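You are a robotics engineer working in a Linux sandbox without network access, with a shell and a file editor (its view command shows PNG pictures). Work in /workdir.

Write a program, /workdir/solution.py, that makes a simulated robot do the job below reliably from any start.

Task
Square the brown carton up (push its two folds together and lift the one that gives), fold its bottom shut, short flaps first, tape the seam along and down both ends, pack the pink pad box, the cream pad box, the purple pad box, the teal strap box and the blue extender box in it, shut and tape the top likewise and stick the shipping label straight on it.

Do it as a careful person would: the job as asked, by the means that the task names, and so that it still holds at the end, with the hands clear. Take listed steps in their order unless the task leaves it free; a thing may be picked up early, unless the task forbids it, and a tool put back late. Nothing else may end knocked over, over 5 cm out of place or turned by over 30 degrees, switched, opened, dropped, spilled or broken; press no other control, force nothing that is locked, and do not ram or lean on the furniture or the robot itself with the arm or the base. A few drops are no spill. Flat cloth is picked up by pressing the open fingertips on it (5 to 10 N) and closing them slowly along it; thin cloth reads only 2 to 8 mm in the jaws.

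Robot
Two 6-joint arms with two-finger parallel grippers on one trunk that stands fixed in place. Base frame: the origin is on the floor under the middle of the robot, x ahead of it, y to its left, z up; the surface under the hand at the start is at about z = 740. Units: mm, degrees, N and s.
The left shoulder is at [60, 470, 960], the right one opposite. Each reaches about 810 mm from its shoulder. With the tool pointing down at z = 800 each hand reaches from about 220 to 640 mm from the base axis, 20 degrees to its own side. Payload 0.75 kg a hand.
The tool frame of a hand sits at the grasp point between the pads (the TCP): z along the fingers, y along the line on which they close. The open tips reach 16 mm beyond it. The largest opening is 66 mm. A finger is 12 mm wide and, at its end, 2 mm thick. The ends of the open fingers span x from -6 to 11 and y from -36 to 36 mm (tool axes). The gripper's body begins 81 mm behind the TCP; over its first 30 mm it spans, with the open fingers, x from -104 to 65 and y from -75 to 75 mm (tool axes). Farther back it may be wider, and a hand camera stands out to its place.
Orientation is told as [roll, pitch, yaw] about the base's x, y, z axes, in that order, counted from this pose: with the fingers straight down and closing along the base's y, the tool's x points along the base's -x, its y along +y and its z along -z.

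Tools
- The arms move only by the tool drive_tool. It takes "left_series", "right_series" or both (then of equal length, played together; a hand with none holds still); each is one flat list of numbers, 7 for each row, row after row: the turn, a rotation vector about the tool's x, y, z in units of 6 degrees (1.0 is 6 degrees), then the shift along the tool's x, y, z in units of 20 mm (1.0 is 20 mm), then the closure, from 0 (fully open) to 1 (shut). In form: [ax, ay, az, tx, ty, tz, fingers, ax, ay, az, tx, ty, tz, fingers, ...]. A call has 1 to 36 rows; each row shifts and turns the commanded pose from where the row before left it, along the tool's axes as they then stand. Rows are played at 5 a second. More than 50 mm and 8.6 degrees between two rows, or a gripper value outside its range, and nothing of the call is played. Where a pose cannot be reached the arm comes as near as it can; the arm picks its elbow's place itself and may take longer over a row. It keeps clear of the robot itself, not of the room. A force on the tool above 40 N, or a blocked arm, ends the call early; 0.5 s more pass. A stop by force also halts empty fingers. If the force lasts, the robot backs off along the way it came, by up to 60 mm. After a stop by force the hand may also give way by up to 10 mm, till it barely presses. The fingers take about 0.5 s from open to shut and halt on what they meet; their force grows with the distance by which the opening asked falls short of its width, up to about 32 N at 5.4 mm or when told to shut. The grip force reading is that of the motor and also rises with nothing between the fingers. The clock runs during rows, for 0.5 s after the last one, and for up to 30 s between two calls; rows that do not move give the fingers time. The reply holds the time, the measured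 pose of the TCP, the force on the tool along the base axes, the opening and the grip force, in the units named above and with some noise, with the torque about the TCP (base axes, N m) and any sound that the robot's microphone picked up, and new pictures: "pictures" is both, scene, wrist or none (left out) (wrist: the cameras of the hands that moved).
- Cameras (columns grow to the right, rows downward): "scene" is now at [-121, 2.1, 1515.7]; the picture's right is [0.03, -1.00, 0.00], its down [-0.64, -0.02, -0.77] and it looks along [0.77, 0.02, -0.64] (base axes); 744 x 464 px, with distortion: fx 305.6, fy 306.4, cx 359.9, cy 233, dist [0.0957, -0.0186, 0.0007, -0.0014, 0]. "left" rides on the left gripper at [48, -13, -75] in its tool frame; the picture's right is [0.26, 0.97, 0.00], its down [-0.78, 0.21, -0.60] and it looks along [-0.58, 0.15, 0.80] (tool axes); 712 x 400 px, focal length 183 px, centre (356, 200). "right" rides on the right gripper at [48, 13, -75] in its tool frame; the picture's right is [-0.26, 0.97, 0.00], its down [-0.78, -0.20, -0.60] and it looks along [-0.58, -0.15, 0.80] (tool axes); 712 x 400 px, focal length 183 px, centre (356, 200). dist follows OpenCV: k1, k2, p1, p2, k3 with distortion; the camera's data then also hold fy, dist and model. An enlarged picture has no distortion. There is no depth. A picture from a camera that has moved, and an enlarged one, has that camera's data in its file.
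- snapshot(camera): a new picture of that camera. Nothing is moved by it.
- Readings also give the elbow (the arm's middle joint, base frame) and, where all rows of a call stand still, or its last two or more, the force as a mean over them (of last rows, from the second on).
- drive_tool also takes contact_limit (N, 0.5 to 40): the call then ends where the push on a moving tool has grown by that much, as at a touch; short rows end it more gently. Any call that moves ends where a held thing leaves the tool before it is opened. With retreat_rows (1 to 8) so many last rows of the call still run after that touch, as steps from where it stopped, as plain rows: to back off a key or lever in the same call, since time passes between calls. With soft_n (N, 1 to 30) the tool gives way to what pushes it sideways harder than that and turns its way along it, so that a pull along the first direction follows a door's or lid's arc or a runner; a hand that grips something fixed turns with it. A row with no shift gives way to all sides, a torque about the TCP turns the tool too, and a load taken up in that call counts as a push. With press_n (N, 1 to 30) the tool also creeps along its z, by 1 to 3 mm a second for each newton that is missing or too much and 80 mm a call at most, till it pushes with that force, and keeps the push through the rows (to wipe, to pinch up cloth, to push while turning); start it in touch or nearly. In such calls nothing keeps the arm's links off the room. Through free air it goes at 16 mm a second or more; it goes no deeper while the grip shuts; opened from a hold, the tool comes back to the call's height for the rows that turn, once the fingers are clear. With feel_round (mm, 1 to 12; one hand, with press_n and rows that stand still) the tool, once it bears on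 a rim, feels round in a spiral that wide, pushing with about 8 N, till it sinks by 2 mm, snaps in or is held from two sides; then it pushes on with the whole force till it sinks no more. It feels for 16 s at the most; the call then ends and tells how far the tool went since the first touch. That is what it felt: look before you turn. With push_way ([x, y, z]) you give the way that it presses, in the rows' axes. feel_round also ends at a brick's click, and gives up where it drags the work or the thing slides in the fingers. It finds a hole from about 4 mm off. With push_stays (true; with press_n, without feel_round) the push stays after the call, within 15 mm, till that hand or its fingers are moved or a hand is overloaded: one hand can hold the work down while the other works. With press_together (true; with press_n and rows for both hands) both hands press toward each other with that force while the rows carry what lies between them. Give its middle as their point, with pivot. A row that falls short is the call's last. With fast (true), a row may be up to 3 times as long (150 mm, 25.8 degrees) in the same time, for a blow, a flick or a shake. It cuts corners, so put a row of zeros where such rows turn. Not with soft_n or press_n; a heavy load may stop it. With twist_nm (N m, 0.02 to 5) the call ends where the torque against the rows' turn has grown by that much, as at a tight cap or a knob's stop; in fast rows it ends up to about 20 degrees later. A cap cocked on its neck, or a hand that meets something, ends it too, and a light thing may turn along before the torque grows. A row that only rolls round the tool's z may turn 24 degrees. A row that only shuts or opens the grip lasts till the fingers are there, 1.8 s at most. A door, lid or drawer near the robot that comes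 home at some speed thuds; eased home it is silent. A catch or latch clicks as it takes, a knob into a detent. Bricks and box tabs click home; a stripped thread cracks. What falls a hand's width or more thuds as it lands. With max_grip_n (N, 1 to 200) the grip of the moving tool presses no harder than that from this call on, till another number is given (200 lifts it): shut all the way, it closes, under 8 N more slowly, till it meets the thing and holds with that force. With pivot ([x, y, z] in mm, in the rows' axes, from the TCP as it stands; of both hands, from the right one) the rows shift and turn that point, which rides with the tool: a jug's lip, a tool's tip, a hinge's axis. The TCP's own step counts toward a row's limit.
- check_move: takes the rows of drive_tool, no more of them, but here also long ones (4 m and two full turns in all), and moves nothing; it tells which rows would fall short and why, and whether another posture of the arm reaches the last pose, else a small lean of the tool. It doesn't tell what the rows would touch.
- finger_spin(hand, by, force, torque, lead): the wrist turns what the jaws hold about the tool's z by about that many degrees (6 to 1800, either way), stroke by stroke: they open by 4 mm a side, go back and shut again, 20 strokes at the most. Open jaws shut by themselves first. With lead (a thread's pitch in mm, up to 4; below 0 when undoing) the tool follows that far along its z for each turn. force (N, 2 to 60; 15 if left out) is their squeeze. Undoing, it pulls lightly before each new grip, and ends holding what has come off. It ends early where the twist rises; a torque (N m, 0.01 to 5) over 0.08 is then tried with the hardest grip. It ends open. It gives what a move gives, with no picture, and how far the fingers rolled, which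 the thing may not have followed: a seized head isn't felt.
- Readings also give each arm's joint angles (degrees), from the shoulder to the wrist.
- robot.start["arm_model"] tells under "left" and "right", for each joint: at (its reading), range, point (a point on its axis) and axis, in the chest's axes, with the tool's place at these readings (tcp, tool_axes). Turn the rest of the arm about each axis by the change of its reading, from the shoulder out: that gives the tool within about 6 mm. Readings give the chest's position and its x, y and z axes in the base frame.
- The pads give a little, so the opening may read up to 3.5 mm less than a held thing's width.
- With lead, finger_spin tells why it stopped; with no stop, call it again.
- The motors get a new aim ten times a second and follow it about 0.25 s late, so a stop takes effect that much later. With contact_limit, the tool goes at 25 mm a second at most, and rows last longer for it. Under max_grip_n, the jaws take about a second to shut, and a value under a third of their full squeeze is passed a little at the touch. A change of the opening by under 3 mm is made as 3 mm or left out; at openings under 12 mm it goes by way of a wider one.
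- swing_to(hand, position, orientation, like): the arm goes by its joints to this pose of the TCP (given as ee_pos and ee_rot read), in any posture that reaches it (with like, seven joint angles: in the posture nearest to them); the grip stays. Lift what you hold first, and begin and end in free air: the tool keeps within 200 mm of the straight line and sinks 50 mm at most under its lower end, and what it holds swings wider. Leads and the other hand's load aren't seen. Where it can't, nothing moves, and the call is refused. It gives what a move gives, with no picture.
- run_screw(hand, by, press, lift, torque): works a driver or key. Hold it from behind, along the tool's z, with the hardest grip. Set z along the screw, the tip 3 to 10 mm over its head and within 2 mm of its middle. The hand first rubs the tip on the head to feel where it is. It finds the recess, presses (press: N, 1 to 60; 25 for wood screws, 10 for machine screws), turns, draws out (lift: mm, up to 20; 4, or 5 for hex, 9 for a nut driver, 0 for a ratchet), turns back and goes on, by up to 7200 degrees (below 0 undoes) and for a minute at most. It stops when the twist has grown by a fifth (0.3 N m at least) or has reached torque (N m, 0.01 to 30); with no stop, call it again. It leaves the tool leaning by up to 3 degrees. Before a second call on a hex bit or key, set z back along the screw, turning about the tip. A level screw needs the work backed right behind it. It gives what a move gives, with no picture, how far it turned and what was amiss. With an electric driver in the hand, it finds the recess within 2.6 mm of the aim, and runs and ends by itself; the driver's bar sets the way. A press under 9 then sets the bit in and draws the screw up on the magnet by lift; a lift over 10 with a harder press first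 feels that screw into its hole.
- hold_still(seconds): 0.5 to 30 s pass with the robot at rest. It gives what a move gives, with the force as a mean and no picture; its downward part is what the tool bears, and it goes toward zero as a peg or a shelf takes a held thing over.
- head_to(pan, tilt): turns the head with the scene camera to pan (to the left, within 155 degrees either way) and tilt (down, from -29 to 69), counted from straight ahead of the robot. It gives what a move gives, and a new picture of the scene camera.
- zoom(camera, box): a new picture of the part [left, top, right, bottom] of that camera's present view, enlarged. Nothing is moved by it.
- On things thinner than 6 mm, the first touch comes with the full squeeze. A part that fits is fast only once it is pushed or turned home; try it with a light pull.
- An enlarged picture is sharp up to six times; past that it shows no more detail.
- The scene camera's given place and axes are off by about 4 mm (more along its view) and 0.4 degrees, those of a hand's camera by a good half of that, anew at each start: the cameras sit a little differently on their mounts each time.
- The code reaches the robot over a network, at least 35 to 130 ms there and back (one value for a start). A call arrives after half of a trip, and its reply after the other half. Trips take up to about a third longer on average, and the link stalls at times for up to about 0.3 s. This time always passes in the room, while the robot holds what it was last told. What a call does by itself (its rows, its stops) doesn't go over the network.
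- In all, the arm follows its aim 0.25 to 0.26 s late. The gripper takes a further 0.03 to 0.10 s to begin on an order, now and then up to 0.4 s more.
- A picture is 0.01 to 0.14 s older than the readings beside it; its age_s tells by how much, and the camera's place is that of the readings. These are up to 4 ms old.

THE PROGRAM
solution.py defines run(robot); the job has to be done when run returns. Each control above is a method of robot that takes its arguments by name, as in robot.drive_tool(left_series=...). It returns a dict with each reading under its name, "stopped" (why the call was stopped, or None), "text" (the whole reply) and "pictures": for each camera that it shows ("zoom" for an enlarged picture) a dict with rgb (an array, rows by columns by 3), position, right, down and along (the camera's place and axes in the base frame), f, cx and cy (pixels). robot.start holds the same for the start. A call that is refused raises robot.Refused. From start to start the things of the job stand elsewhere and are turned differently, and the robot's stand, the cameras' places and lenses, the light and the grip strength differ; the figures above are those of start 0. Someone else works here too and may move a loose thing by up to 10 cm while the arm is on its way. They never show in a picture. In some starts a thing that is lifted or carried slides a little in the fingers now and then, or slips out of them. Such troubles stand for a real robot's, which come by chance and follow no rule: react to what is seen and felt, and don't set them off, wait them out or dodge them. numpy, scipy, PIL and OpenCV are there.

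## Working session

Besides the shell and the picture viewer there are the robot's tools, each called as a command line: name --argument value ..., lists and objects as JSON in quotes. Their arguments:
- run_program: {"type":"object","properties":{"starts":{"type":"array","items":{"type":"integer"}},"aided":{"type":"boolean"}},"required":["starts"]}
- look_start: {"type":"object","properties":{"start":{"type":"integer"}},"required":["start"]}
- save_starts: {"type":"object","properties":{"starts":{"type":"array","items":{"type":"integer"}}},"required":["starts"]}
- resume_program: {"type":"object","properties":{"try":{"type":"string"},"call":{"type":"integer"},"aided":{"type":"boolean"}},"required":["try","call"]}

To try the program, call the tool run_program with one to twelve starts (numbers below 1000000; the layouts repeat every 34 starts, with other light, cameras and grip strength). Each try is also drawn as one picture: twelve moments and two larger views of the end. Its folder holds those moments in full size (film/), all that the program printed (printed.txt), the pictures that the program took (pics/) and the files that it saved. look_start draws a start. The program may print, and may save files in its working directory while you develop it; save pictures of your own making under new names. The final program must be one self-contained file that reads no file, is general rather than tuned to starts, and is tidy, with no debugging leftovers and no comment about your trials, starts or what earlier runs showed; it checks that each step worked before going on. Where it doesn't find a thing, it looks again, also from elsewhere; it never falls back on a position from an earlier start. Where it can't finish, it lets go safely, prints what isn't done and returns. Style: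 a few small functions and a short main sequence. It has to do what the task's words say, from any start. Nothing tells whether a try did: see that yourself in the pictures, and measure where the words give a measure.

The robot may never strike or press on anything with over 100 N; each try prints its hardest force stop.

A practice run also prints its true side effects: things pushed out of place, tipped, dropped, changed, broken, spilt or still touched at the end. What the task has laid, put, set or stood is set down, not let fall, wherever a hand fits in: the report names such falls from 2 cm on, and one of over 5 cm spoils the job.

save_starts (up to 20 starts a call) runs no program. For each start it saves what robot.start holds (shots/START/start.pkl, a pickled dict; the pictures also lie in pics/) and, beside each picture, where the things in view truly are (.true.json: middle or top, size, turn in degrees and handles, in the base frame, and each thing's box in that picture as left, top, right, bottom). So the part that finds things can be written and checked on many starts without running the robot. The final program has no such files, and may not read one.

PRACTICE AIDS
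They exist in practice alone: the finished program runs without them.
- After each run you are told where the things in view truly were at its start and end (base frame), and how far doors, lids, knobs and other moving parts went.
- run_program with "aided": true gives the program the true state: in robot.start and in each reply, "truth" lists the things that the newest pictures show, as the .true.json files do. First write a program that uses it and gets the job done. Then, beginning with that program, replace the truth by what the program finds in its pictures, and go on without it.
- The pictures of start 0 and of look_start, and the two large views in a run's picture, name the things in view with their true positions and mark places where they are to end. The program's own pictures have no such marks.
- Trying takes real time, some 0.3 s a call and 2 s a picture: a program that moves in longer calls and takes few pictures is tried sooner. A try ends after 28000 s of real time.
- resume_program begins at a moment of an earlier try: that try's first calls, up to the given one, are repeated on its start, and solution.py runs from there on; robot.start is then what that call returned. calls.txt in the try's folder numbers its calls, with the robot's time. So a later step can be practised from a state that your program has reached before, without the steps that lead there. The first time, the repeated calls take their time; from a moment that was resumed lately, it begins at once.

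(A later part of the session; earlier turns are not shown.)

```bash
cd /workdir && ls && wc -l dev/*.py
```

```text
dev
dev_ctx6
dev_ctx9
dev_old
pics
runs
shots
solution.py
start0
view
   11 dev/build.py
   33 dev/clear.py
  415 dev/core.py
   10 dev/crop.py
   86 dev/dbg.py
    7 dev/kpl.py
   12 dev/mont.py
   24 dev/off.py
  301 dev/plan.py
  519 dev/steps.py
  316 dev/vision.py
    9 dev/x1.py
   22 dev/x2.py
    4 dev/x3.py
   16 dev/x4.py
    5 dev/x5.py
    1 dev/x6.py
 1791 total
```

```bash
cd /workdir && cat dev/core.py
```

```text
"""Erect a carton, tape its bottom, pack it, tape its top and label it.

Lengths are in mm, angles in degrees. A pose is (position, rotation matrix) in the base frame.
"""
import cv2
import numpy as np
from scipy.spatial.transform import Rotation

HANDS = ("left", "right")
X, Y, Z = np.eye(3)
TABLE, FREE_AIR = 740.0, 1090.0
DOWN = np.diag([-1.0, 1.0, -1.0])
SHOULDER = {"left": np.array([60.0, 470.0, 960.0]), "right": np.array([60.0, -470.0, 960.0])}
MIRROR = {"left": np.array([-1, 1, 1, -1, 1, -1]), "right": np.ones(6)}
JOINT_RANGE = np.array([[-175, -104, 2, -175, -105, -175], [175, 70, 178, 175, 126, 175]])
OPEN, SHUT = 0.0, 1.0


class Failed(Exception):
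    """A step of the job could not be done."""


class Refused(Failed):
    """The robot would not make a move."""


# ---------------------------------------------------------------- geometry

def vec(*values):
    return np.array(values, float)


def norm(v):
    return float(np.linalg.norm(v))


def unit(v):
    return np.asarray(v, float) / norm(v)


def sin(deg):
    return np.sin(np.radians(deg))


def cos(deg):
    return np.cos(np.radians(deg))


def wrap(deg, period=360):
    return (deg + period / 2) % period - period / 2


def heading(v):
    return float(np.degrees(np.arctan2(v[1], v[0])))


def spin(rotvec):
    return cv2.Rodrigues(np.radians(np.asarray(rotvec, float)))[0]


def turn(axis, deg):
    return spin(unit(axis) * deg)


def rotvec(R):
    return Rotation.from_matrix(R).as_rotvec(degrees=True)


def opening(mm):
    return 1 - mm / 66


def aim(z, y):
    """Tool axes with the fingers along z, closing as nearly as possible along y."""
    z = unit(z)
    y = unit(y - np.dot(y, z) * z)
    return np.column_stack([np.cross(y, z), y, z])


def between(a, b, share):
    return a[0] + (b[0] - a[0]) * share, a[1] @ spin(rotvec(a[1].T @ b[1]) * share)


def forward(hand, q):
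    R = turn(Z, q[0]) @ turn(Y, q[1])
    elbow = SHOULDER[hand] + R @ vec(60, 0, 300)
    R = R @ turn(Y, q[2])
    wrist = elbow + 300 * R[:, 2]
    R = R @ turn(Z, q[3]) @ turn(Y, q[4]) @ turn(Z, q[5])
    return wrist + 200 * R[:, 2], R


def inverse(hand, p, R, flipped=False):
    """Joint angles for a pose; out of reach, those of the stretched arm."""
    w = p - 200 * R[:, 2] - SHOULDER[hand]
    upper, fore = np.hypot(60, 300), 300.0
    d = min(norm(w), upper + fore - 0.01)
    lean = np.degrees(np.arctan2(np.hypot(w[0], w[1]), w[2]))
    shoulder = lean - np.degrees(np.arccos((upper**2 + d**2 - fore**2) / (2 * upper * d)) + np.arctan2(60, 300))
    forearm = lean + np.degrees(np.arccos((fore**2 + d**2 - upper**2) / (2 * fore * d)))
    M = (turn(Z, heading(w)) @ turn(Y, forearm)).T @ R
    roll, pitch, twist = heading(M[:, 2]), np.degrees(np.arccos(np.clip(M[2, 2], -1, 1))), heading([-M[2, 0], M[2, 1]])
    if flipped:
        roll, pitch, twist = wrap(roll + 180), -pitch, wrap(twist + 180)
    return vec(heading(w), shoulder, forearm - shoulder, roll, pitch, twist)


def slack(hand, p, R, flipped=False):
    """Degrees left to the nearest joint limit, to the stretched elbow or to the straight wrist."""
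    q = inverse(hand, p, R, flipped)
    return min((q - JOINT_RANGE[0]).min(), (JOINT_RANGE[1] - q).min(), q[2] - 20, abs(q[4]) - 5)


def ease(hand, way, flipped):
    """The least slack along straight lines through some poses."""
    poses = [between(a, b, k / 6) for a, b in zip(way, way[1:]) for k in range(6)] + [way[-1][:2]]
    jump = np.abs(np.diff([inverse(hand, *pose, flipped) for pose in poses], axis=0)).max(initial=0)
    return min(slack(hand, *pose, flipped) for pose in poses) - max(0, jump - 60)


def comfort(hand, poses):
    """The least slack over some poses, in the posture that suits them best."""
    return max(min(slack(hand, *pose[:2], flipped) for pose in poses) for flipped in (False, True))


def rising(hand, pose, flipped):
    """Poses from this one up into the free air: straight up if the arm can do that, else with the wrist held still."""
    path = [(pose[0] + up * Z, pose[1]) for up in np.arange(0, max(1, FREE_AIR + 35 - pose[0][2]), 35)]
    if ease(hand, [path[0], path[-1]], flipped) > 8:
        return path
    q, path = inverse(hand, *pose[:2], flipped), path[:1]
    while path[-1][0][2] < FREE_AIR and len(path) < 16:
        p = path[-1][0]
        slopes = np.column_stack([forward(hand, q + d)[0] - p for d in np.eye(6)[:3]])
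        out = (p - SHOULDER[hand]) * vec(1, 1, 0)
        drift = np.clip(35 - norm(out) / 10, -16, 16) * np.interp(p[2], [900, 1100], [0.25, 1])
        step = np.linalg.solve(slopes, 32 * Z + drift * unit(out))
        q[:3] += step / max(1, np.abs(step).max() / 7)
        path.append(forward(hand, q))
    return path


# ---------------------------------------------------------------- the robot

class Arm:
    """One arm: its calibration, its last reading and the pose that it is told to hold."""

    def __init__(self, hand):
        self.hand = hand
        self.errors = np.zeros(15)  # joint zeros, place of the base, turn and shift of the camera
        self.closure, self.sense, self.source = OPEN, np.zeros(6), None

    def update(self, reply):
        get = lambda name: np.array(reply[f"{self.hand}_{name}"], float)
        self.read = get("ee_pos"), Rotation.from_euler("xyz", get("ee_rot"), degrees=True).as_matrix() @ DOWN
        self.joints = np.delete(get("joint angles"), 2) * MIRROR[self.hand]
        self.force, self.width = get("force"), float(get("gripper_width"))
        self.flipped = self.joints[4] < 0

    def corrected(self, read, joints, errors):
        (p0, R0), (p1, R1) = forward(self.hand, joints), forward(self.hand, joints + errors[:6])
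        return read[0] + p1 - p0 + errors[6:9], R1 @ R0.T @ read[1]

    @property
    def pose(self):
        return self.corrected(self.read, self.joints, self.errors)

    def rest(self):
        """Takes the measured pose as the commanded one, as the robot does after a stop."""
        self.told, self.goal, self.aimed, self.trim = self.read, self.pose, self.joints, np.zeros(6)

    @property
    def miss(self):
        """The shift and the turn that would take the tool to its goal."""
        return np.r_[self.goal[0] - self.pose[0], rotvec(self.goal[1] @ self.pose[1].T)]

    def order(self, p, R, flipped):
        """What to ask for, against zero errors, sag and friction, so that the tool truly gets to (p, R)."""
        q = inverse(self.hand, p + self.trim[:3] - self.errors[6:9], spin(self.trim[3:]) @ R, flipped) - self.errors[:6]
        q = np.clip(q, *(JOINT_RANGE + [[2, 2, 14, 2, 1.5, 2], [-2] * 6]))
        self.sense = np.clip(self.sense + (q - self.aimed) / 0.15, -1, 1)
        self.goal, self.aimed = (p, R), q
        height = lambda q: (lambda p, R: p[2] - 100 * R[2, 2])(*forward(self.hand, q))
        lever = np.array([height(q) - height(q + d) for d in np.eye(6)]) / np.radians(1000)
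        sag = vec(0, 3, 0, 3.3, 3.3, 0) * lever + vec(0, -0.2, 0.5, 0, 0, 0)
        friction = vec(0.2, 0.35 + 1.25 * abs(lever[1]), 0.45, 0.18, 0.2, 0.2)
        return forward(self.hand, q - sag + friction * self.sense)


class Rig:
    """Moves the arms to true poses in the base frame and takes calibrated pictures."""

    def __init__(self, robot):
        self.robot = robot
        self.arms = {hand: Arm(hand) for hand in HANDS}
        self.left, self.right = self.arms.values()
        self.scene_errors = np.zeros(6)
        self.white, self.places, self.attempt = {}, {}, 0
        self.scene = self.edge = self.gun_home = None
        for arm in self.arms.values():
            arm.update(robot.start)
            arm.rest()

    def call(self, name, **args):
        try:
            reply = getattr(self.robot, name)(**args)
        except self.robot.Refused as refusal:
            raise Refused(str(refusal)) from None
        if "left_ee_pos" in reply:
            for arm in self.arms.values():
                arm.update(reply)
        return reply

    def drive(self, arms, name, **args):
        """Makes a call that moves these arms, and fails if they did not get through it. Returns the sounds heard."""
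        try:
            reply = self.call(name, **args)
            if reply["stopped"] or "out of reach" in reply["text"]:
                raise Failed(f"a move was cut short: {reply['stopped'] or 'out of reach'}")
        except Failed:
            for arm in arms:
                arm.rest()
            raise
        return [word for line in reply["text"].splitlines() if line.startswith("heard:") for word in line.replace(",", " ").split()[1:]]

    def swing(self, arm, p, R, flips=(False,)):
        """Takes the arm by its joints to a pose, in the nearest of these postures, arching over the lower of the two ends."""
        start = arm.joints
        end = min((inverse(arm.hand, p, R, flipped) for flipped in flips), key=lambda q: norm(q - start))
        legs = int(np.abs(end - start).max() // (65 if start[4] * end[4] > 0 else 35)) + 1
        shares, done, floor = np.linspace(0, 1, legs + 1)[1:].tolist(), 0.0, min(arm.pose[0][2], p[2])
        arm.trim = np.zeros(6)
        while shares:
            q = start + (end - start) * shares[0]
            while shares[0] < 1 and forward(arm.hand, q)[0][2] < floor and q[1] > JOINT_RANGE[0, 1] + 10:
                q[1] -= 3
            arm.told = arm.order(*forward(arm.hand, q), q[4] < 0)
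            like = np.insert(q * MIRROR[arm.hand], 2, 0)
            angles = Rotation.from_matrix(arm.told[1] @ DOWN).as_euler("xyz", degrees=True)
            try:
                self.drive([arm], "swing_to", hand=arm.hand, position=arm.told[0].tolist(), orientation=angles.tolist(), like=like.tolist())
                done = shares.pop(0)
            except Refused:
                if (shares[0] - done) * legs < 0.2:
                    raise
                shares.insert(0, (done + shares[0]) / 2)

    def play(self, paths, **options):
        """Plays one pose a row for each arm in paths. Returns the sounds heard."""
        count, heard = max(map(len, paths.values())), []
        for first in range(0, count, 36):
            series = {}
            for arm, path in paths.items():
                rows = series[f"{arm.hand}_series"] = []
                for i in range(first, min(count, first + 36)):
                    p, R, *closure = path[min(i, len(path) - 1)]
                    arm.closure = closure[0] if closure else arm.closure
                    p, R = arm.order(p, R, arm.flipped)
                    shift, twist = arm.told[1].T @ (p - arm.told[0]), rotvec(arm.told[1].T @ R)
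                    shift, twist = shift / max(1, norm(shift) / 49.5), twist / max(1, norm(twist) / 8.5)
                    arm.told = arm.told[0] + arm.told[1] @ shift, arm.told[1] @ spin(twist)
                    rows += [*(twist / 6).tolist(), *(shift / 20).tolist(), float(arm.closure)]
            heard += self.drive(paths, "drive_tool", **series, **options)
        return heard

    def move(self, ways, step=40, **options):
        """Takes each arm along straight lines through its list of poses, all in time with each other."""
        paths = {arm: [arm.goal] for arm in ways}
        for leg in range(max(map(len, ways.values()))):
            ends = {arm: way[min(leg, len(way) - 1)] for arm, way in ways.items()}
            starts = {arm: path[-1] for arm, path in paths.items()}
            rows = max(max(norm(ends[a][0] - starts[a][0]) / step, norm(rotvec(starts[a][1].T @ ends[a][1])) / 7.5) for a in ways)
            rows = max(1, int(np.ceil(rows)))
            for arm, end in ends.items():
                paths[arm] += [(*between(starts[arm], end, (i + 1) / rows), *end[2:]) for i in range(rows)]
        return self.play({arm: path[1:] for arm, path in paths.items()}, **options)

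    def go(self, arm, *way, **options):
        return self.move({arm: way}, **options)

    def shift(self, arm, by, **options):
        return self.go(arm, (arm.goal[0] + by, arm.goal[1]), **options)

    def leave(self, *arms):
        """Lifts the arms into the free air."""
        paths = {arm: rising(arm.hand, arm.goal, arm.flipped)[1:] for arm in arms if arm.goal[0][2] < FREE_AIR}
        if paths:
            self.play(paths)

    def enter(self, ways):
        """Brings each arm from above to the first of its poses, in the posture that suits them all."""
        self.leave(*ways)
        paths = {}
        for arm, way in ways.items():
            flipped = ease(arm.hand, way, True) > ease(arm.hand, way, False)
            paths[arm] = [(*pose, *way[0][2:]) for pose in rising(arm.hand, way[0], flipped)[::-1]]
            self.swing(arm, *paths[arm][0][:2], [flipped])
        return self.play(paths)

    def settle(self, *arms, within=1.5, tries=3, ways=1):
        """Trims the command till the soft joints have truly brought each tool to its goal, in these ways of the six."""
        for _ in range(tries):
            off = [arm for arm in arms if norm(arm.miss * ways) > within]
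            if not off:
                break
            for arm in off:
                arm.trim = np.clip(arm.trim + 0.8 * arm.miss * ways, -20, 20)
            self.play({arm: [arm.goal] * 2 for arm in off})

    def press_in(self, poses, depths, lag):
        """Takes arms through poses(depth), depth by depth, till they trail by lag in all or meet a firm push. Returns that depth."""
        for depth in depths:
            self.move({arm: [pose] for arm, pose in poses(depth).items()}, step=5)
            ways = {arm: unit(pose[0] - arm.goal[0]) for arm, pose in poses(depth + 1).items()}
            note(f"   press {depth}", [(round(arm.miss[:3] @ way), round(norm(arm.force))) for arm, way in ways.items()])
            if sum(arm.miss[:3] @ way for arm, way in ways.items()) > lag or max(norm(arm.force) for arm in ways) > 31:
                break
        return depth

    def grip(self, arm, closure, **options):
        self.play({arm: [(*arm.goal, closure)] * 3}, **options)
        return arm.width

    def take(self, arm, source, force=200):
        """Grips a thing that can be set down again at the pose source."""
        arm.source = source
        self.grip(arm, SHUT, max_grip_n=force)

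    def release(self, arm, width):
        arm.source = None
        self.grip(arm, opening(width), max_grip_n=200)

    def look_ahead(self):
        self.scene = View(self, "scene", self.call("head_to", pan=0, tilt=45)["pictures"]["scene"])

    def snap(self, camera):
        return View(self, camera, self.call("snapshot", camera=camera)["pictures"][camera])

    def zoom(self, points, view=None, margin=0.12):
        """An enlarged picture of the part of a camera's view that holds these points."""
        view = view or self.scene
        pixels, size = view.project(points), np.array(view.rgb.shape[1::-1])
        middle, span = (pixels.max(0) + pixels.min(0)) / 2, np.ptp(pixels, axis=0)
        half = size / 2 * np.clip((span / size).max() * (1 + 2 * margin), 1 / 6, 0.9)
        middle = np.clip(middle, half, size - half)
        box = [int(round(c)) for c in (*(middle - half), *(middle + half))]
        return View(self, view.camera, self.call("zoom", camera=view.camera, box=box)["pictures"]["zoom"])


# ---------------------------------------------------------------- pictures

class View:
    """A picture, with its colours balanced and its camera put where it truly is."""

    def __init__(self, rig, camera, picture):
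        self.camera, self.rgb = camera, picture["rgb"]
        self.focal = vec(picture["f"], picture.get("fy", picture["f"]))
        self.centre = vec(picture["cx"], picture["cy"]) - 0.5
        self.dist = np.array(picture.get("dist", np.zeros(5)), float)
        axes = np.column_stack([picture["right"], picture["down"], picture["along"]])
        self.given = np.array(picture["position"], float), Rotation.from_matrix(axes).as_matrix()
        self.arm = rig.arms.get(camera)
        if self.arm:
            self.read, self.joints = self.arm.read, self.arm.joints
        self.place(self.arm.errors if self.arm else rig.scene_errors)
        if camera not in rig.white:
            rig.white[camera] = white_of(self.rgb)
        self.colour = cv2.GaussianBlur(self.rgb.astype(np.float32), (0, 0), 0.8) / rig.white[camera]

    def place(self, errors):
        p, R = self.given
        if self.arm:
            self.tool = self.arm.corrected(self.read, self.joints, errors)
            carry = self.tool[1] @ self.read[1].T
            p, R = self.tool[0] + carry @ (p - self.read[0]), carry @ R
        self.eye, self.axes = p + R @ errors[-3:], R @ spin(errors[-6:-3])

    def project(self, points):
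        local = (np.reshape(points, (-1, 3)) - self.eye) @ self.axes
        xy = local[:, :2] / np.maximum(local[:, 2:], 1.0)
        r2 = np.minimum((xy**2).sum(1, keepdims=True), 3.0)
        return self.centre + self.focal * xy * (1 + self.dist[0] * r2 + self.dist[1] * r2**2)

    def onto(self, pixels, z):
        """The points at height z that these pixels show."""
        xy = seen = (np.reshape(pixels, (-1, 2)) - self.centre) / self.focal
        for _ in range(6):
            r2 = (xy**2).sum(1, keepdims=True)
            xy = seen / (1 + self.dist[0] * r2 + self.dist[1] * r2**2)
        rays = np.c_[xy, np.ones(len(xy))] @ self.axes.T
        return self.eye + rays * (z - self.eye[2]) / np.minimum(rays[:, 2:], -1e-3)

    def sample(self, image, pixels):
        """Values of an image at these pixels; not a number outside it."""
        maps = np.reshape(pixels, (-1, np.shape(pixels)[-2], 2)).astype(np.float32)
        values = cv2.remap(image, maps[..., 0], maps[..., 1], cv2.INTER_LINEAR, borderValue=(np.nan,) * 3)
        return values.reshape(np.shape(pixels)[:-1] + image.shape[2:])


def white_of(rgb):
    """The camera's colour cast, from the grey room that fills most of a wide picture."""
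    pixels = cv2.blur(rgb.astype(np.float32), (5, 5)).reshape(-1, 3) + 1
    pixels = pixels[(pixels.mean(1) > np.percentile(pixels.mean(1), 50)) & (pixels.max(1) < 250)]
    tint = np.log(pixels / pixels[:, 1:2])
    grey = np.median(tint, axis=0)
    for reach in (0.2, 0.1, 0.05):
        near = np.abs(tint - grey).max(1) < reach
        grey = np.median(tint[near], axis=0) if near.any() else grey
    return (np.exp(grey) * np.median(pixels[near, 1] if near.any() else pixels[:, 1])).astype(np.float32)


def tints(colour):
    """Brightness, red against blue, and green against both."""
    r, g, b = np.moveaxis(np.log(np.maximum(colour, 0) + 0.02), -1, 0)
    return colour.max(-1), r - b, g - (r + b) / 2
```

```bash
cd /workdir && cat dev/vision.py
```

```text
TINTS = {"grey": (0, 0), "card": (0.55, 0.06), "tape": (1.3, 0.15), "red": (1.1, -0.5), "board": (-0.13, 0.12),
         "pink": (0.18, -0.17), "cream": (0.13, 0.03), "purple": (-0.16, -0.24), "teal": (-0.47, 0.19), "blue": (-0.6, -0.04)}


class Target:
    """How a kind of thing stands out in a picture: where it is, where it may be hidden, and a signal for its edges."""

    def __init__(self, view, kind):
        self.view = view
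        light, warm, green = tints(view.colour)
        names = np.array(list(TINTS))[np.argmin([(warm - w)**2 + 3 * (green - g)**2 for w, g in TINTS.values()], axis=0)]
        pale = np.isin(names, ("grey", "cream"))
        hidden = (light < 0.2) | np.isin(names, list(GOODS) if kind == "board" else [])
        if kind == "white":
            mask, signal, hidden = pale & (light > 0.7), view.colour[..., 2], hidden & False
        else:
            mask = np.isin(names, [kind, {"card": "tape", "red": "pink"}.get(kind, kind)])
            signal = np.mean(view.colour, -1) * (np.dstack([warm, green]) @ (unit(TINTS[kind] * vec(1, 3))))
            if kind == "cream":
                lit = (pale & (light > 0.85)).astype(np.float32)
                glare = pale & (light * cv2.blur(lit, (240, 240)) > 1.07 * cv2.blur(light * lit, (240, 240)))
                mask, signal = mask | glare, np.where(glare, 0.15, signal)
        self.layers = np.dstack([mask & ~hidden, hidden, signal]).astype(np.float32)


def search(target, solids, guess, radius, turns):
    """The place within radius of the guess, at one of these turns, whose outline best covers the thing. With a score up to 1."""
    view, level = target.view, TABLE + np.vstack(solids)[:, 2].mean()
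    size = np.linalg.norm(np.vstack(solids), axis=1).max() * 1.3 + 30
    cell = max(2.5, size / 45, radius / 90)
    half, small = int((radius + size) / cell), int(size / cell)
    grid = np.stack(np.meshgrid(*[np.arange(-half, half + 1) * cell] * 2), -1)
    points = np.dstack([grid + guess[:2], np.full(grid.shape[:2], level)])
    mask, hidden, _ = np.moveaxis(view.sample(target.layers, view.project(points).reshape(grid.shape)), -1, 0)
    seen = np.nan_to_num(2 * mask + hidden - 1)
    best = -1.0, guess
    for yaw in guess[2] + np.array(turns):
        cover = np.zeros((2 * small + 1,) * 2, np.float32)
        for solid in placed(solids, *guess[:2], yaw):
            shadow = view.eye[:2] + (solid - view.eye)[:, :2] * (level - view.eye[2]) / (solid[:, 2:] - view.eye[2])
            cv2.fillConvexPoly(cover, cv2.convexHull(np.round((shadow - guess[:2]) / cell + small).astype(np.int32)), 1)
        ring = cv2.dilate(cover, np.ones((7, 7), np.uint8)) - cover
        score = cv2.filter2D(seen, -1, cover / cover.sum() - ring / max(ring.sum(), 1)) / 2 - (np.linalg.norm(grid, axis=-1) > radius)
        at = np.unravel_index(score.argmax(), score.shape)
        if score[at] > best[0]:
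            best = score[at], vec(*(guess[:2] + grid[at]), yaw)
    return best[1], best[0]


def outline(view, solids, spacing=7):
    """Points on the outline of some convex solids, as blends of two corners, with outward normals."""
    corners, first = np.vstack(solids), np.cumsum([0] + [len(s) for s in solids])
    pixels = np.clip(view.project(corners), -3000, 3000)
    cover = np.zeros(view.rgb.shape[:2], np.uint8)
    rows = []
    for a, b in zip(first, first[1:]):
        hull = a + cv2.convexHull(pixels[a:b].astype(np.float32), returnPoints=False)[:, 0]
        cv2.fillConvexPoly(cover, np.round(pixels[hull] * 16).astype(np.int32), 1, shift=4)
        for i, j in zip(hull, np.roll(hull, -1)):
            side = pixels[j] - pixels[i]
            count = int(min(norm(side), 1500) / spacing)
            rows += [(i, j, (k + 0.5) / count, side[1] / norm(side), -side[0] / norm(side)) for k in range(count)]
    rows = np.reshape(rows, (-1, 5))
    blend = np.zeros((len(rows), len(corners)))
    blend[np.arange(len(rows)), rows[:, 0].astype(int)] = 1 - rows[:, 2]
    blend[np.arange(len(rows)), rows[:, 1].astype(int)] = rows[:, 2]
    if not len(rows):
        return blend, rows[:, 3:]
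    beyond = view.project(blend @ corners)[:, None] + rows[:, None, 3:] * vec(2, 5)[:, None]
    free = view.sample(cover.astype(np.float32), beyond).max(1) < 0.5
    return blend[free], rows[free, 3:]


def find_edges(target, solids, reach):
    """Matches the solids' outline with the thing's edges in the picture, within reach pixels."""
    blend, normals = outline(target.view, solids)
    if not len(blend):
        return blend, normals, normals, 0
    pixels = target.view.project(blend @ np.vstack(solids))
    steps = np.arange(-reach - 4, reach + 4.1, 0.5)
    mask, hidden, signal = np.moveaxis(target.view.sample(target.layers, pixels[:, None] + normals[:, None] * steps[:, None]), -1, 0)
    fall = np.nan_to_num(signal[:, 6:-10] - signal[:, 10:-6])
    plain = (mask[:, :-16] > 0.5) & (mask[:, 16:] < 0.5) & (hidden[:, 16:] < 0.5)
    score = np.where(plain, fall, 0) / (1 + (steps[8:-8] / reach) ** 2)
    best = score[:, 1:-1].argmax(1) + 1
    a, b, c = (fall[np.arange(len(best)), best + k] for k in (-1, 0, 1))
    offset = steps[8 + best] + 0.25 * np.clip((a - c) / np.minimum(a - 2 * b + c, -1e-6), -2, 2)
    good = score.max(1) > 0.02
    in_sight = good | (hidden[:, len(steps) // 2 + 8] < 0.5)
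    return blend[good], normals[good], (pixels + normals * offset[:, None])[good], in_sight.sum()


def fit(targets, shape, start, spread, reaches=(25, 12, 6, 4), prepare=None, expected=None):
    """Adjusts the parameters of shape (a list of convex solids) till its outline lies on the edges seen.

    spread tells how far each may be from what is expected. Returns them, and the share of the
    outline in sight that then matches, for each picture.
    """
    values, spread = np.array(start, float), np.array(spread, float)
    expected = values.copy() if expected is None else expected

    def misses(values):
        if prepare:
            prepare(values)
        corners = np.vstack(shape(values))
        return [((t.view.project(blend @ corners) - seen) * normals).sum(1) for t, (blend, normals, seen, _) in zip(targets, edges)]

    for reach in reaches:
        if prepare:
            prepare(values)
        edges = [find_edges(t, shape(values), reach) for t in targets]
        for _ in range(3):
            miss = np.concatenate(misses(values))
            slopes = np.column_stack([(np.concatenate(misses(values + d)) - miss) * 100 for d in np.diag(spread / 100)])
            scale = reach / 5
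            weight = 0.3 / (scale**2 + miss**2)
            values += spread * np.linalg.solve((slopes.T * weight) @ slopes + np.eye(len(values)),
                                               -(slopes.T * weight) @ miss - (values - expected) / spread)
    return values, [(np.abs(m) < 2.5).sum() / max(e[3], 12) for m, e in zip(misses(values), edges)]


# ---------------------------------------------------------------- the things

LONG, WIDE, DEEP, FLAP = 123.5, 88.5, 50.5, 86.5  # the carton's outer half sizes, and a flap's length
UNDER = {"bottom": FLAP, "top": 3.5}  # how high its walls are off the table with this side up
GOODS = {"pink": (105, 52, 38), "cream": (105, 52, 38), "purple": (105, 52, 38), "teal": (75, 45, 32), "blue": (75, 45, 32)}
BOARD, LABEL = (350, 170, 8), (114, 76, 1)
GUN_LEVEL, LABEL_LEVEL = 29.0, 74.0  # above the table


def moved(solids, p, R=np.eye(3)):
    return [solid @ R.T + p for solid in solids]


def placed(solids, x, y, yaw, z=TABLE):
    return moved(solids, vec(x, y, z), turn(Z, yaw))


def frame(place, z=TABLE):
    return vec(*place[:2], z), turn(Z, place[2])


def block(xs, ys, zs):
    return np.array([(x, y, z) for x in xs for y in ys for z in zs], float)


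def cuboid(length, width, height, foot=0.0):
    return [block((-length / 2, length / 2), (-width / 2, width / 2), (foot, foot + height))]


def gun_parts():
    """The tape gun's red core and handle, from the middle of its roll, with x along the handle to the nose."""
    core = np.array([(36 * cos(a), 36 * sin(a), 26) for a in range(0, 360, 15)])
    return [core, np.vstack([block((-187, -59), (-37, -17), (-15, 13)), block((-189, -57), (-34.5, -19.5), (-17, 15))])]


def flat_carton():
    """The upper faces of the flat carton. x runs from fold to fold, the raised one ahead."""
    def sheet(x0, x1, half, z0, z1):
        return np.array([(x, y, z) for x, z in ((x0, z0), (x1, z1)) for y in (-half, half)], float)
    return [sheet(-206, -35, 47, 7.5, 13.5), sheet(-202.5, -38, 133.5, 7.5, 13.5), sheet(-35, 206, 51, 13.5, 13.5),
            sheet(-32, 202.5, 137, 13.5, 13.5), sheet(-202.5, 32, 137, 3.5, 3.5), sheet(38, 202.5, 133.5, 3.5, 9.5)]


def carton(under, over):
    """The squared carton on the table, from below the middle of its walls, with flaps that stand out by so much below and above."""
    def ring(inset, low, high):
        return np.vstack([block((inset - 120, 120 - inset), (-WIDE, WIDE), (low, high)),
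                          block((-LONG, LONG), (inset - 85, 85 - inset), (low + 4, high - 4))])
    return [ring(0, under, under + 2 * DEEP), ring(3.5, 0, under + 2 * DEEP + over)]


def ajar_flap(under):
    """The near long flap, standing a little inward."""
    return moved([block((3.5 - LONG, LONG - 3.5), (-3.5, 0), (0, FLAP))], vec(0, 3.5 - WIDE, under + 2 * DEEP), turn(X, -22))


def lying_carton(angle=90.0, far=FLAP):
    """The carton as a tube on its side, with its end walls raised by angle."""
    def laid(x, y, z):
        inner = np.clip(y, -85, 85)
        return x + inner * cos(angle), z - FLAP - DEEP, 3.5 + (inner + 85) * sin(angle) + y - inner
    return [np.column_stack(laid(*solid.T)) for solid in carton(FLAP, far)]


SHAPES = {  # how each thing is seen
    "flat carton": ("card", flat_carton()),
    "lying carton": ("card", lying_carton()),
    "lying taped carton": ("card", lying_carton(far=3.5)),
    **{f"carton with its {side} {state}": ("card", solids) for side, under in UNDER.items() for state, solids in (
        ("open", carton(under, FLAP)), ("ajar", carton(under, 3.5) + ajar_flap(under)), ("shut", carton(under, 3.5)))},
    "tape gun": ("red", moved(gun_parts(), GUN_LEVEL * Z)),
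    "goods board": ("board", cuboid(*BOARD)),
    "label": ("white", cuboid(*LABEL, LABEL_LEVEL)),
    "stuck label": ("white", cuboid(*LABEL, UNDER["top"] + 2 * DEEP + 1)),
    **{name: (name, cuboid(*size, 4)) for name, size in GOODS.items()}}


def locate(view, name, guess, radius, turns=40, solids=None):
    """The place (x, y, heading) of a thing within radius of a guess in one picture, or None."""
    target, solids = Target(view, SHAPES[name][0]), solids or SHAPES[name][1]
    place, score = search(target, solids, guess, radius, np.arange(-turns, turns + 1, 8))
    place, score = search(target, solids, place, 25, np.arange(-6, 7, 2))
    scale = view.focal[0] / norm(view.eye - frame(place)[0])
    fits = [fit([target], lambda v: placed(solids, *v), start, [8, 8, 5], np.ceil(scale * vec(10, 5, 2) + 2)) for start in (place, guess)]
    place, (match,) = max(fits, key=lambda found: found[1])
    note(f"  locate {name} {view.camera} {place} score {score:.2f} match {match:.2f}")
    return place if score > 0.3 and match > (0.45 if "carton" in name else 0.55) else None


def find(rig, name, guess=None, radius=110, turns=40, free=HANDS):
    """Finds a thing with the scene camera; failing that, with the free hands parked, then with their cameras."""
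    guess = np.array(rig.places[name] if guess is None else guess, float)
    corners = np.vstack(placed(SHAPES[name][1], *guess))
    around = np.vstack([corners + radius * way for way in (X, -X, Y, -Y)])

    def views():
        yield rig.zoom(around, margin=0)
        park(rig, *free)
        yield rig.zoom(around, margin=0)
        for hand in free:
            rig.swing(rig.arms[hand], *next(survey_poses(rig.arms[hand], frame(guess, corners[:, 2].max())[0])))
            yield rig.snap(hand)
            park(rig, hand)

    for view in views():
        place = locate(view, name, guess, radius, turns)
        if place is not None:
            rig.places[name] = place
            return place
    raise Failed(f"the {name} was not found")


def find_opened(rig, guess):
    """The place of the carton that lies on its side, and the angle to which its end walls have risen."""
    target = Target(rig.zoom(np.vstack(placed(cuboid(620, 400, 180), *guess)), margin=0), "card")
    trials = [(*search(target, lying_carton(angle), guess, 160, range(-20, 21, 10)), angle) for angle in (2, 15, 30, 50, 70, 90, 110)]
    place, score, angle = max(trials, key=lambda trial: trial[1])
    values, (match,) = fit([target], lambda v: placed(lying_carton(v[3]), *v[:3]), [*place, angle], [15, 15, 6, 12], (25, 15, 8, 4))
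    note(f"  opened {values} score {score:.2f} match {match:.2f} | {state(rig)}")
    if match < 0.45:
        raise Failed("the carton was not found")
    return values[:3], values[3]


def table_edge(view):
    """The x at which the bright table begins."""
    xs = np.arange(130, 380, 4)
    light = view.sample(tints(view.colour)[0], view.project(block(xs, range(-450, 300, 10), (TABLE,))).reshape(len(xs), -1, 2))
    return xs[np.cumsum(np.nansum(np.sign(light - 0.62), axis=1)).argmin()] + 2.0


def apart(a, b):
    """How far the ends of a thing have moved between two places."""
    return norm((a - b)[:2]) + 1.5 * abs(wrap(a[2] - b[2]))


# ---------------------------------------------------------------- calibration

def park(rig, *hands):
    rig.leave(*(rig.arms[hand] for hand in hands))
    for hand in hands:
        side = np.sign(SHOULDER[hand][1])
        rig.swing(rig.arms[hand], vec(220, 400 * side, 1100), turn(Z, -20 * side) @ DOWN)


def survey_poses(arm, middle):
    """Four unlike postures from which a hand's camera sees a place."""
    out = (middle - SHOULDER[arm.hand]) * vec(1, 1, 0)
    ahead, side = unit(out), np.cross(Z, unit(out))
    for back, aside, height, twist in ((30, 0, 270, 0), (50, 120, 240, 50), (140, 0, 340, 0), (50, -110, 240, -50)):
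        p = middle - (back + 0.85 * max(0, norm(out) - 560)) * ahead + aside * side + height * Z
        yield p, aim(middle - p, side) @ turn(Z, twist) @ turn(Y, 10)


def calibrate(rig):
    """Finds the joints' zero errors and the cameras' mounting errors from many views of the flat carton."""
    park(rig, *HANDS)
    rig.look_ahead()
    place = find(rig, "flat carton", (440, -150, -90), 230)
    targets = [Target(rig.zoom(np.vstack(placed(flat_carton(), *place))), "card")]
    for arm in rig.arms.values():
        for pose in survey_poses(arm, frame(place)[0]):
            rig.swing(arm, *pose)
            targets.append(Target(rig.snap(arm.hand), "card"))
        park(rig, arm.hand)
    if apart(place, find(rig, "flat carton")) > 8:
        raise Failed("the flat carton has been moved")
    parts = {"scene": slice(3, 9), "left": slice(9, 24), "right": slice(24, 39)}

    def prepare(values):
        for t in targets:
            t.view.place(values[parts[t.view.camera]])

    arm_spread = [2, 0.5, 0.5, 3, 2, 3, 2.5, 2.5, 1.5, 0.25, 0.25, 0.25, 2, 2, 2]
    values, match = fit(targets, lambda v: placed(flat_carton(), *v[:3]), [*place] + [0] * 36,
                        [20, 20, 3, 0.4, 0.4, 0.4, 4, 4, 6] + 2 * arm_spread, (45, 30, 20, 12, 6, 4, 3), prepare)
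    note(f"  calibrate {np.round(match, 2).tolist()} {values}")
    if np.mean(match) < 0.6:
        raise Failed("the cameras' pictures do not agree")
    rig.scene_errors, rig.left.errors, rig.right.errors = (values[part] for part in parts.values())
    for arm in rig.arms.values():
        arm.goal = arm.pose


def survey(rig):
    """Finds all the things of the job."""
    rig.edge = table_edge(rig.snap("scene"))
    x, y, _ = find(rig, "flat carton")
    board = find(rig, "goods board", (x, y + 360, 0), 170)
    for name in GOODS:
        find(rig, name, board, 190, 88)
    find(rig, "tape gun", (x + 40, y - 300, 0), 190, 48)
    find(rig, "label", (x + 220, y - 130, 0), 160, 48)
```

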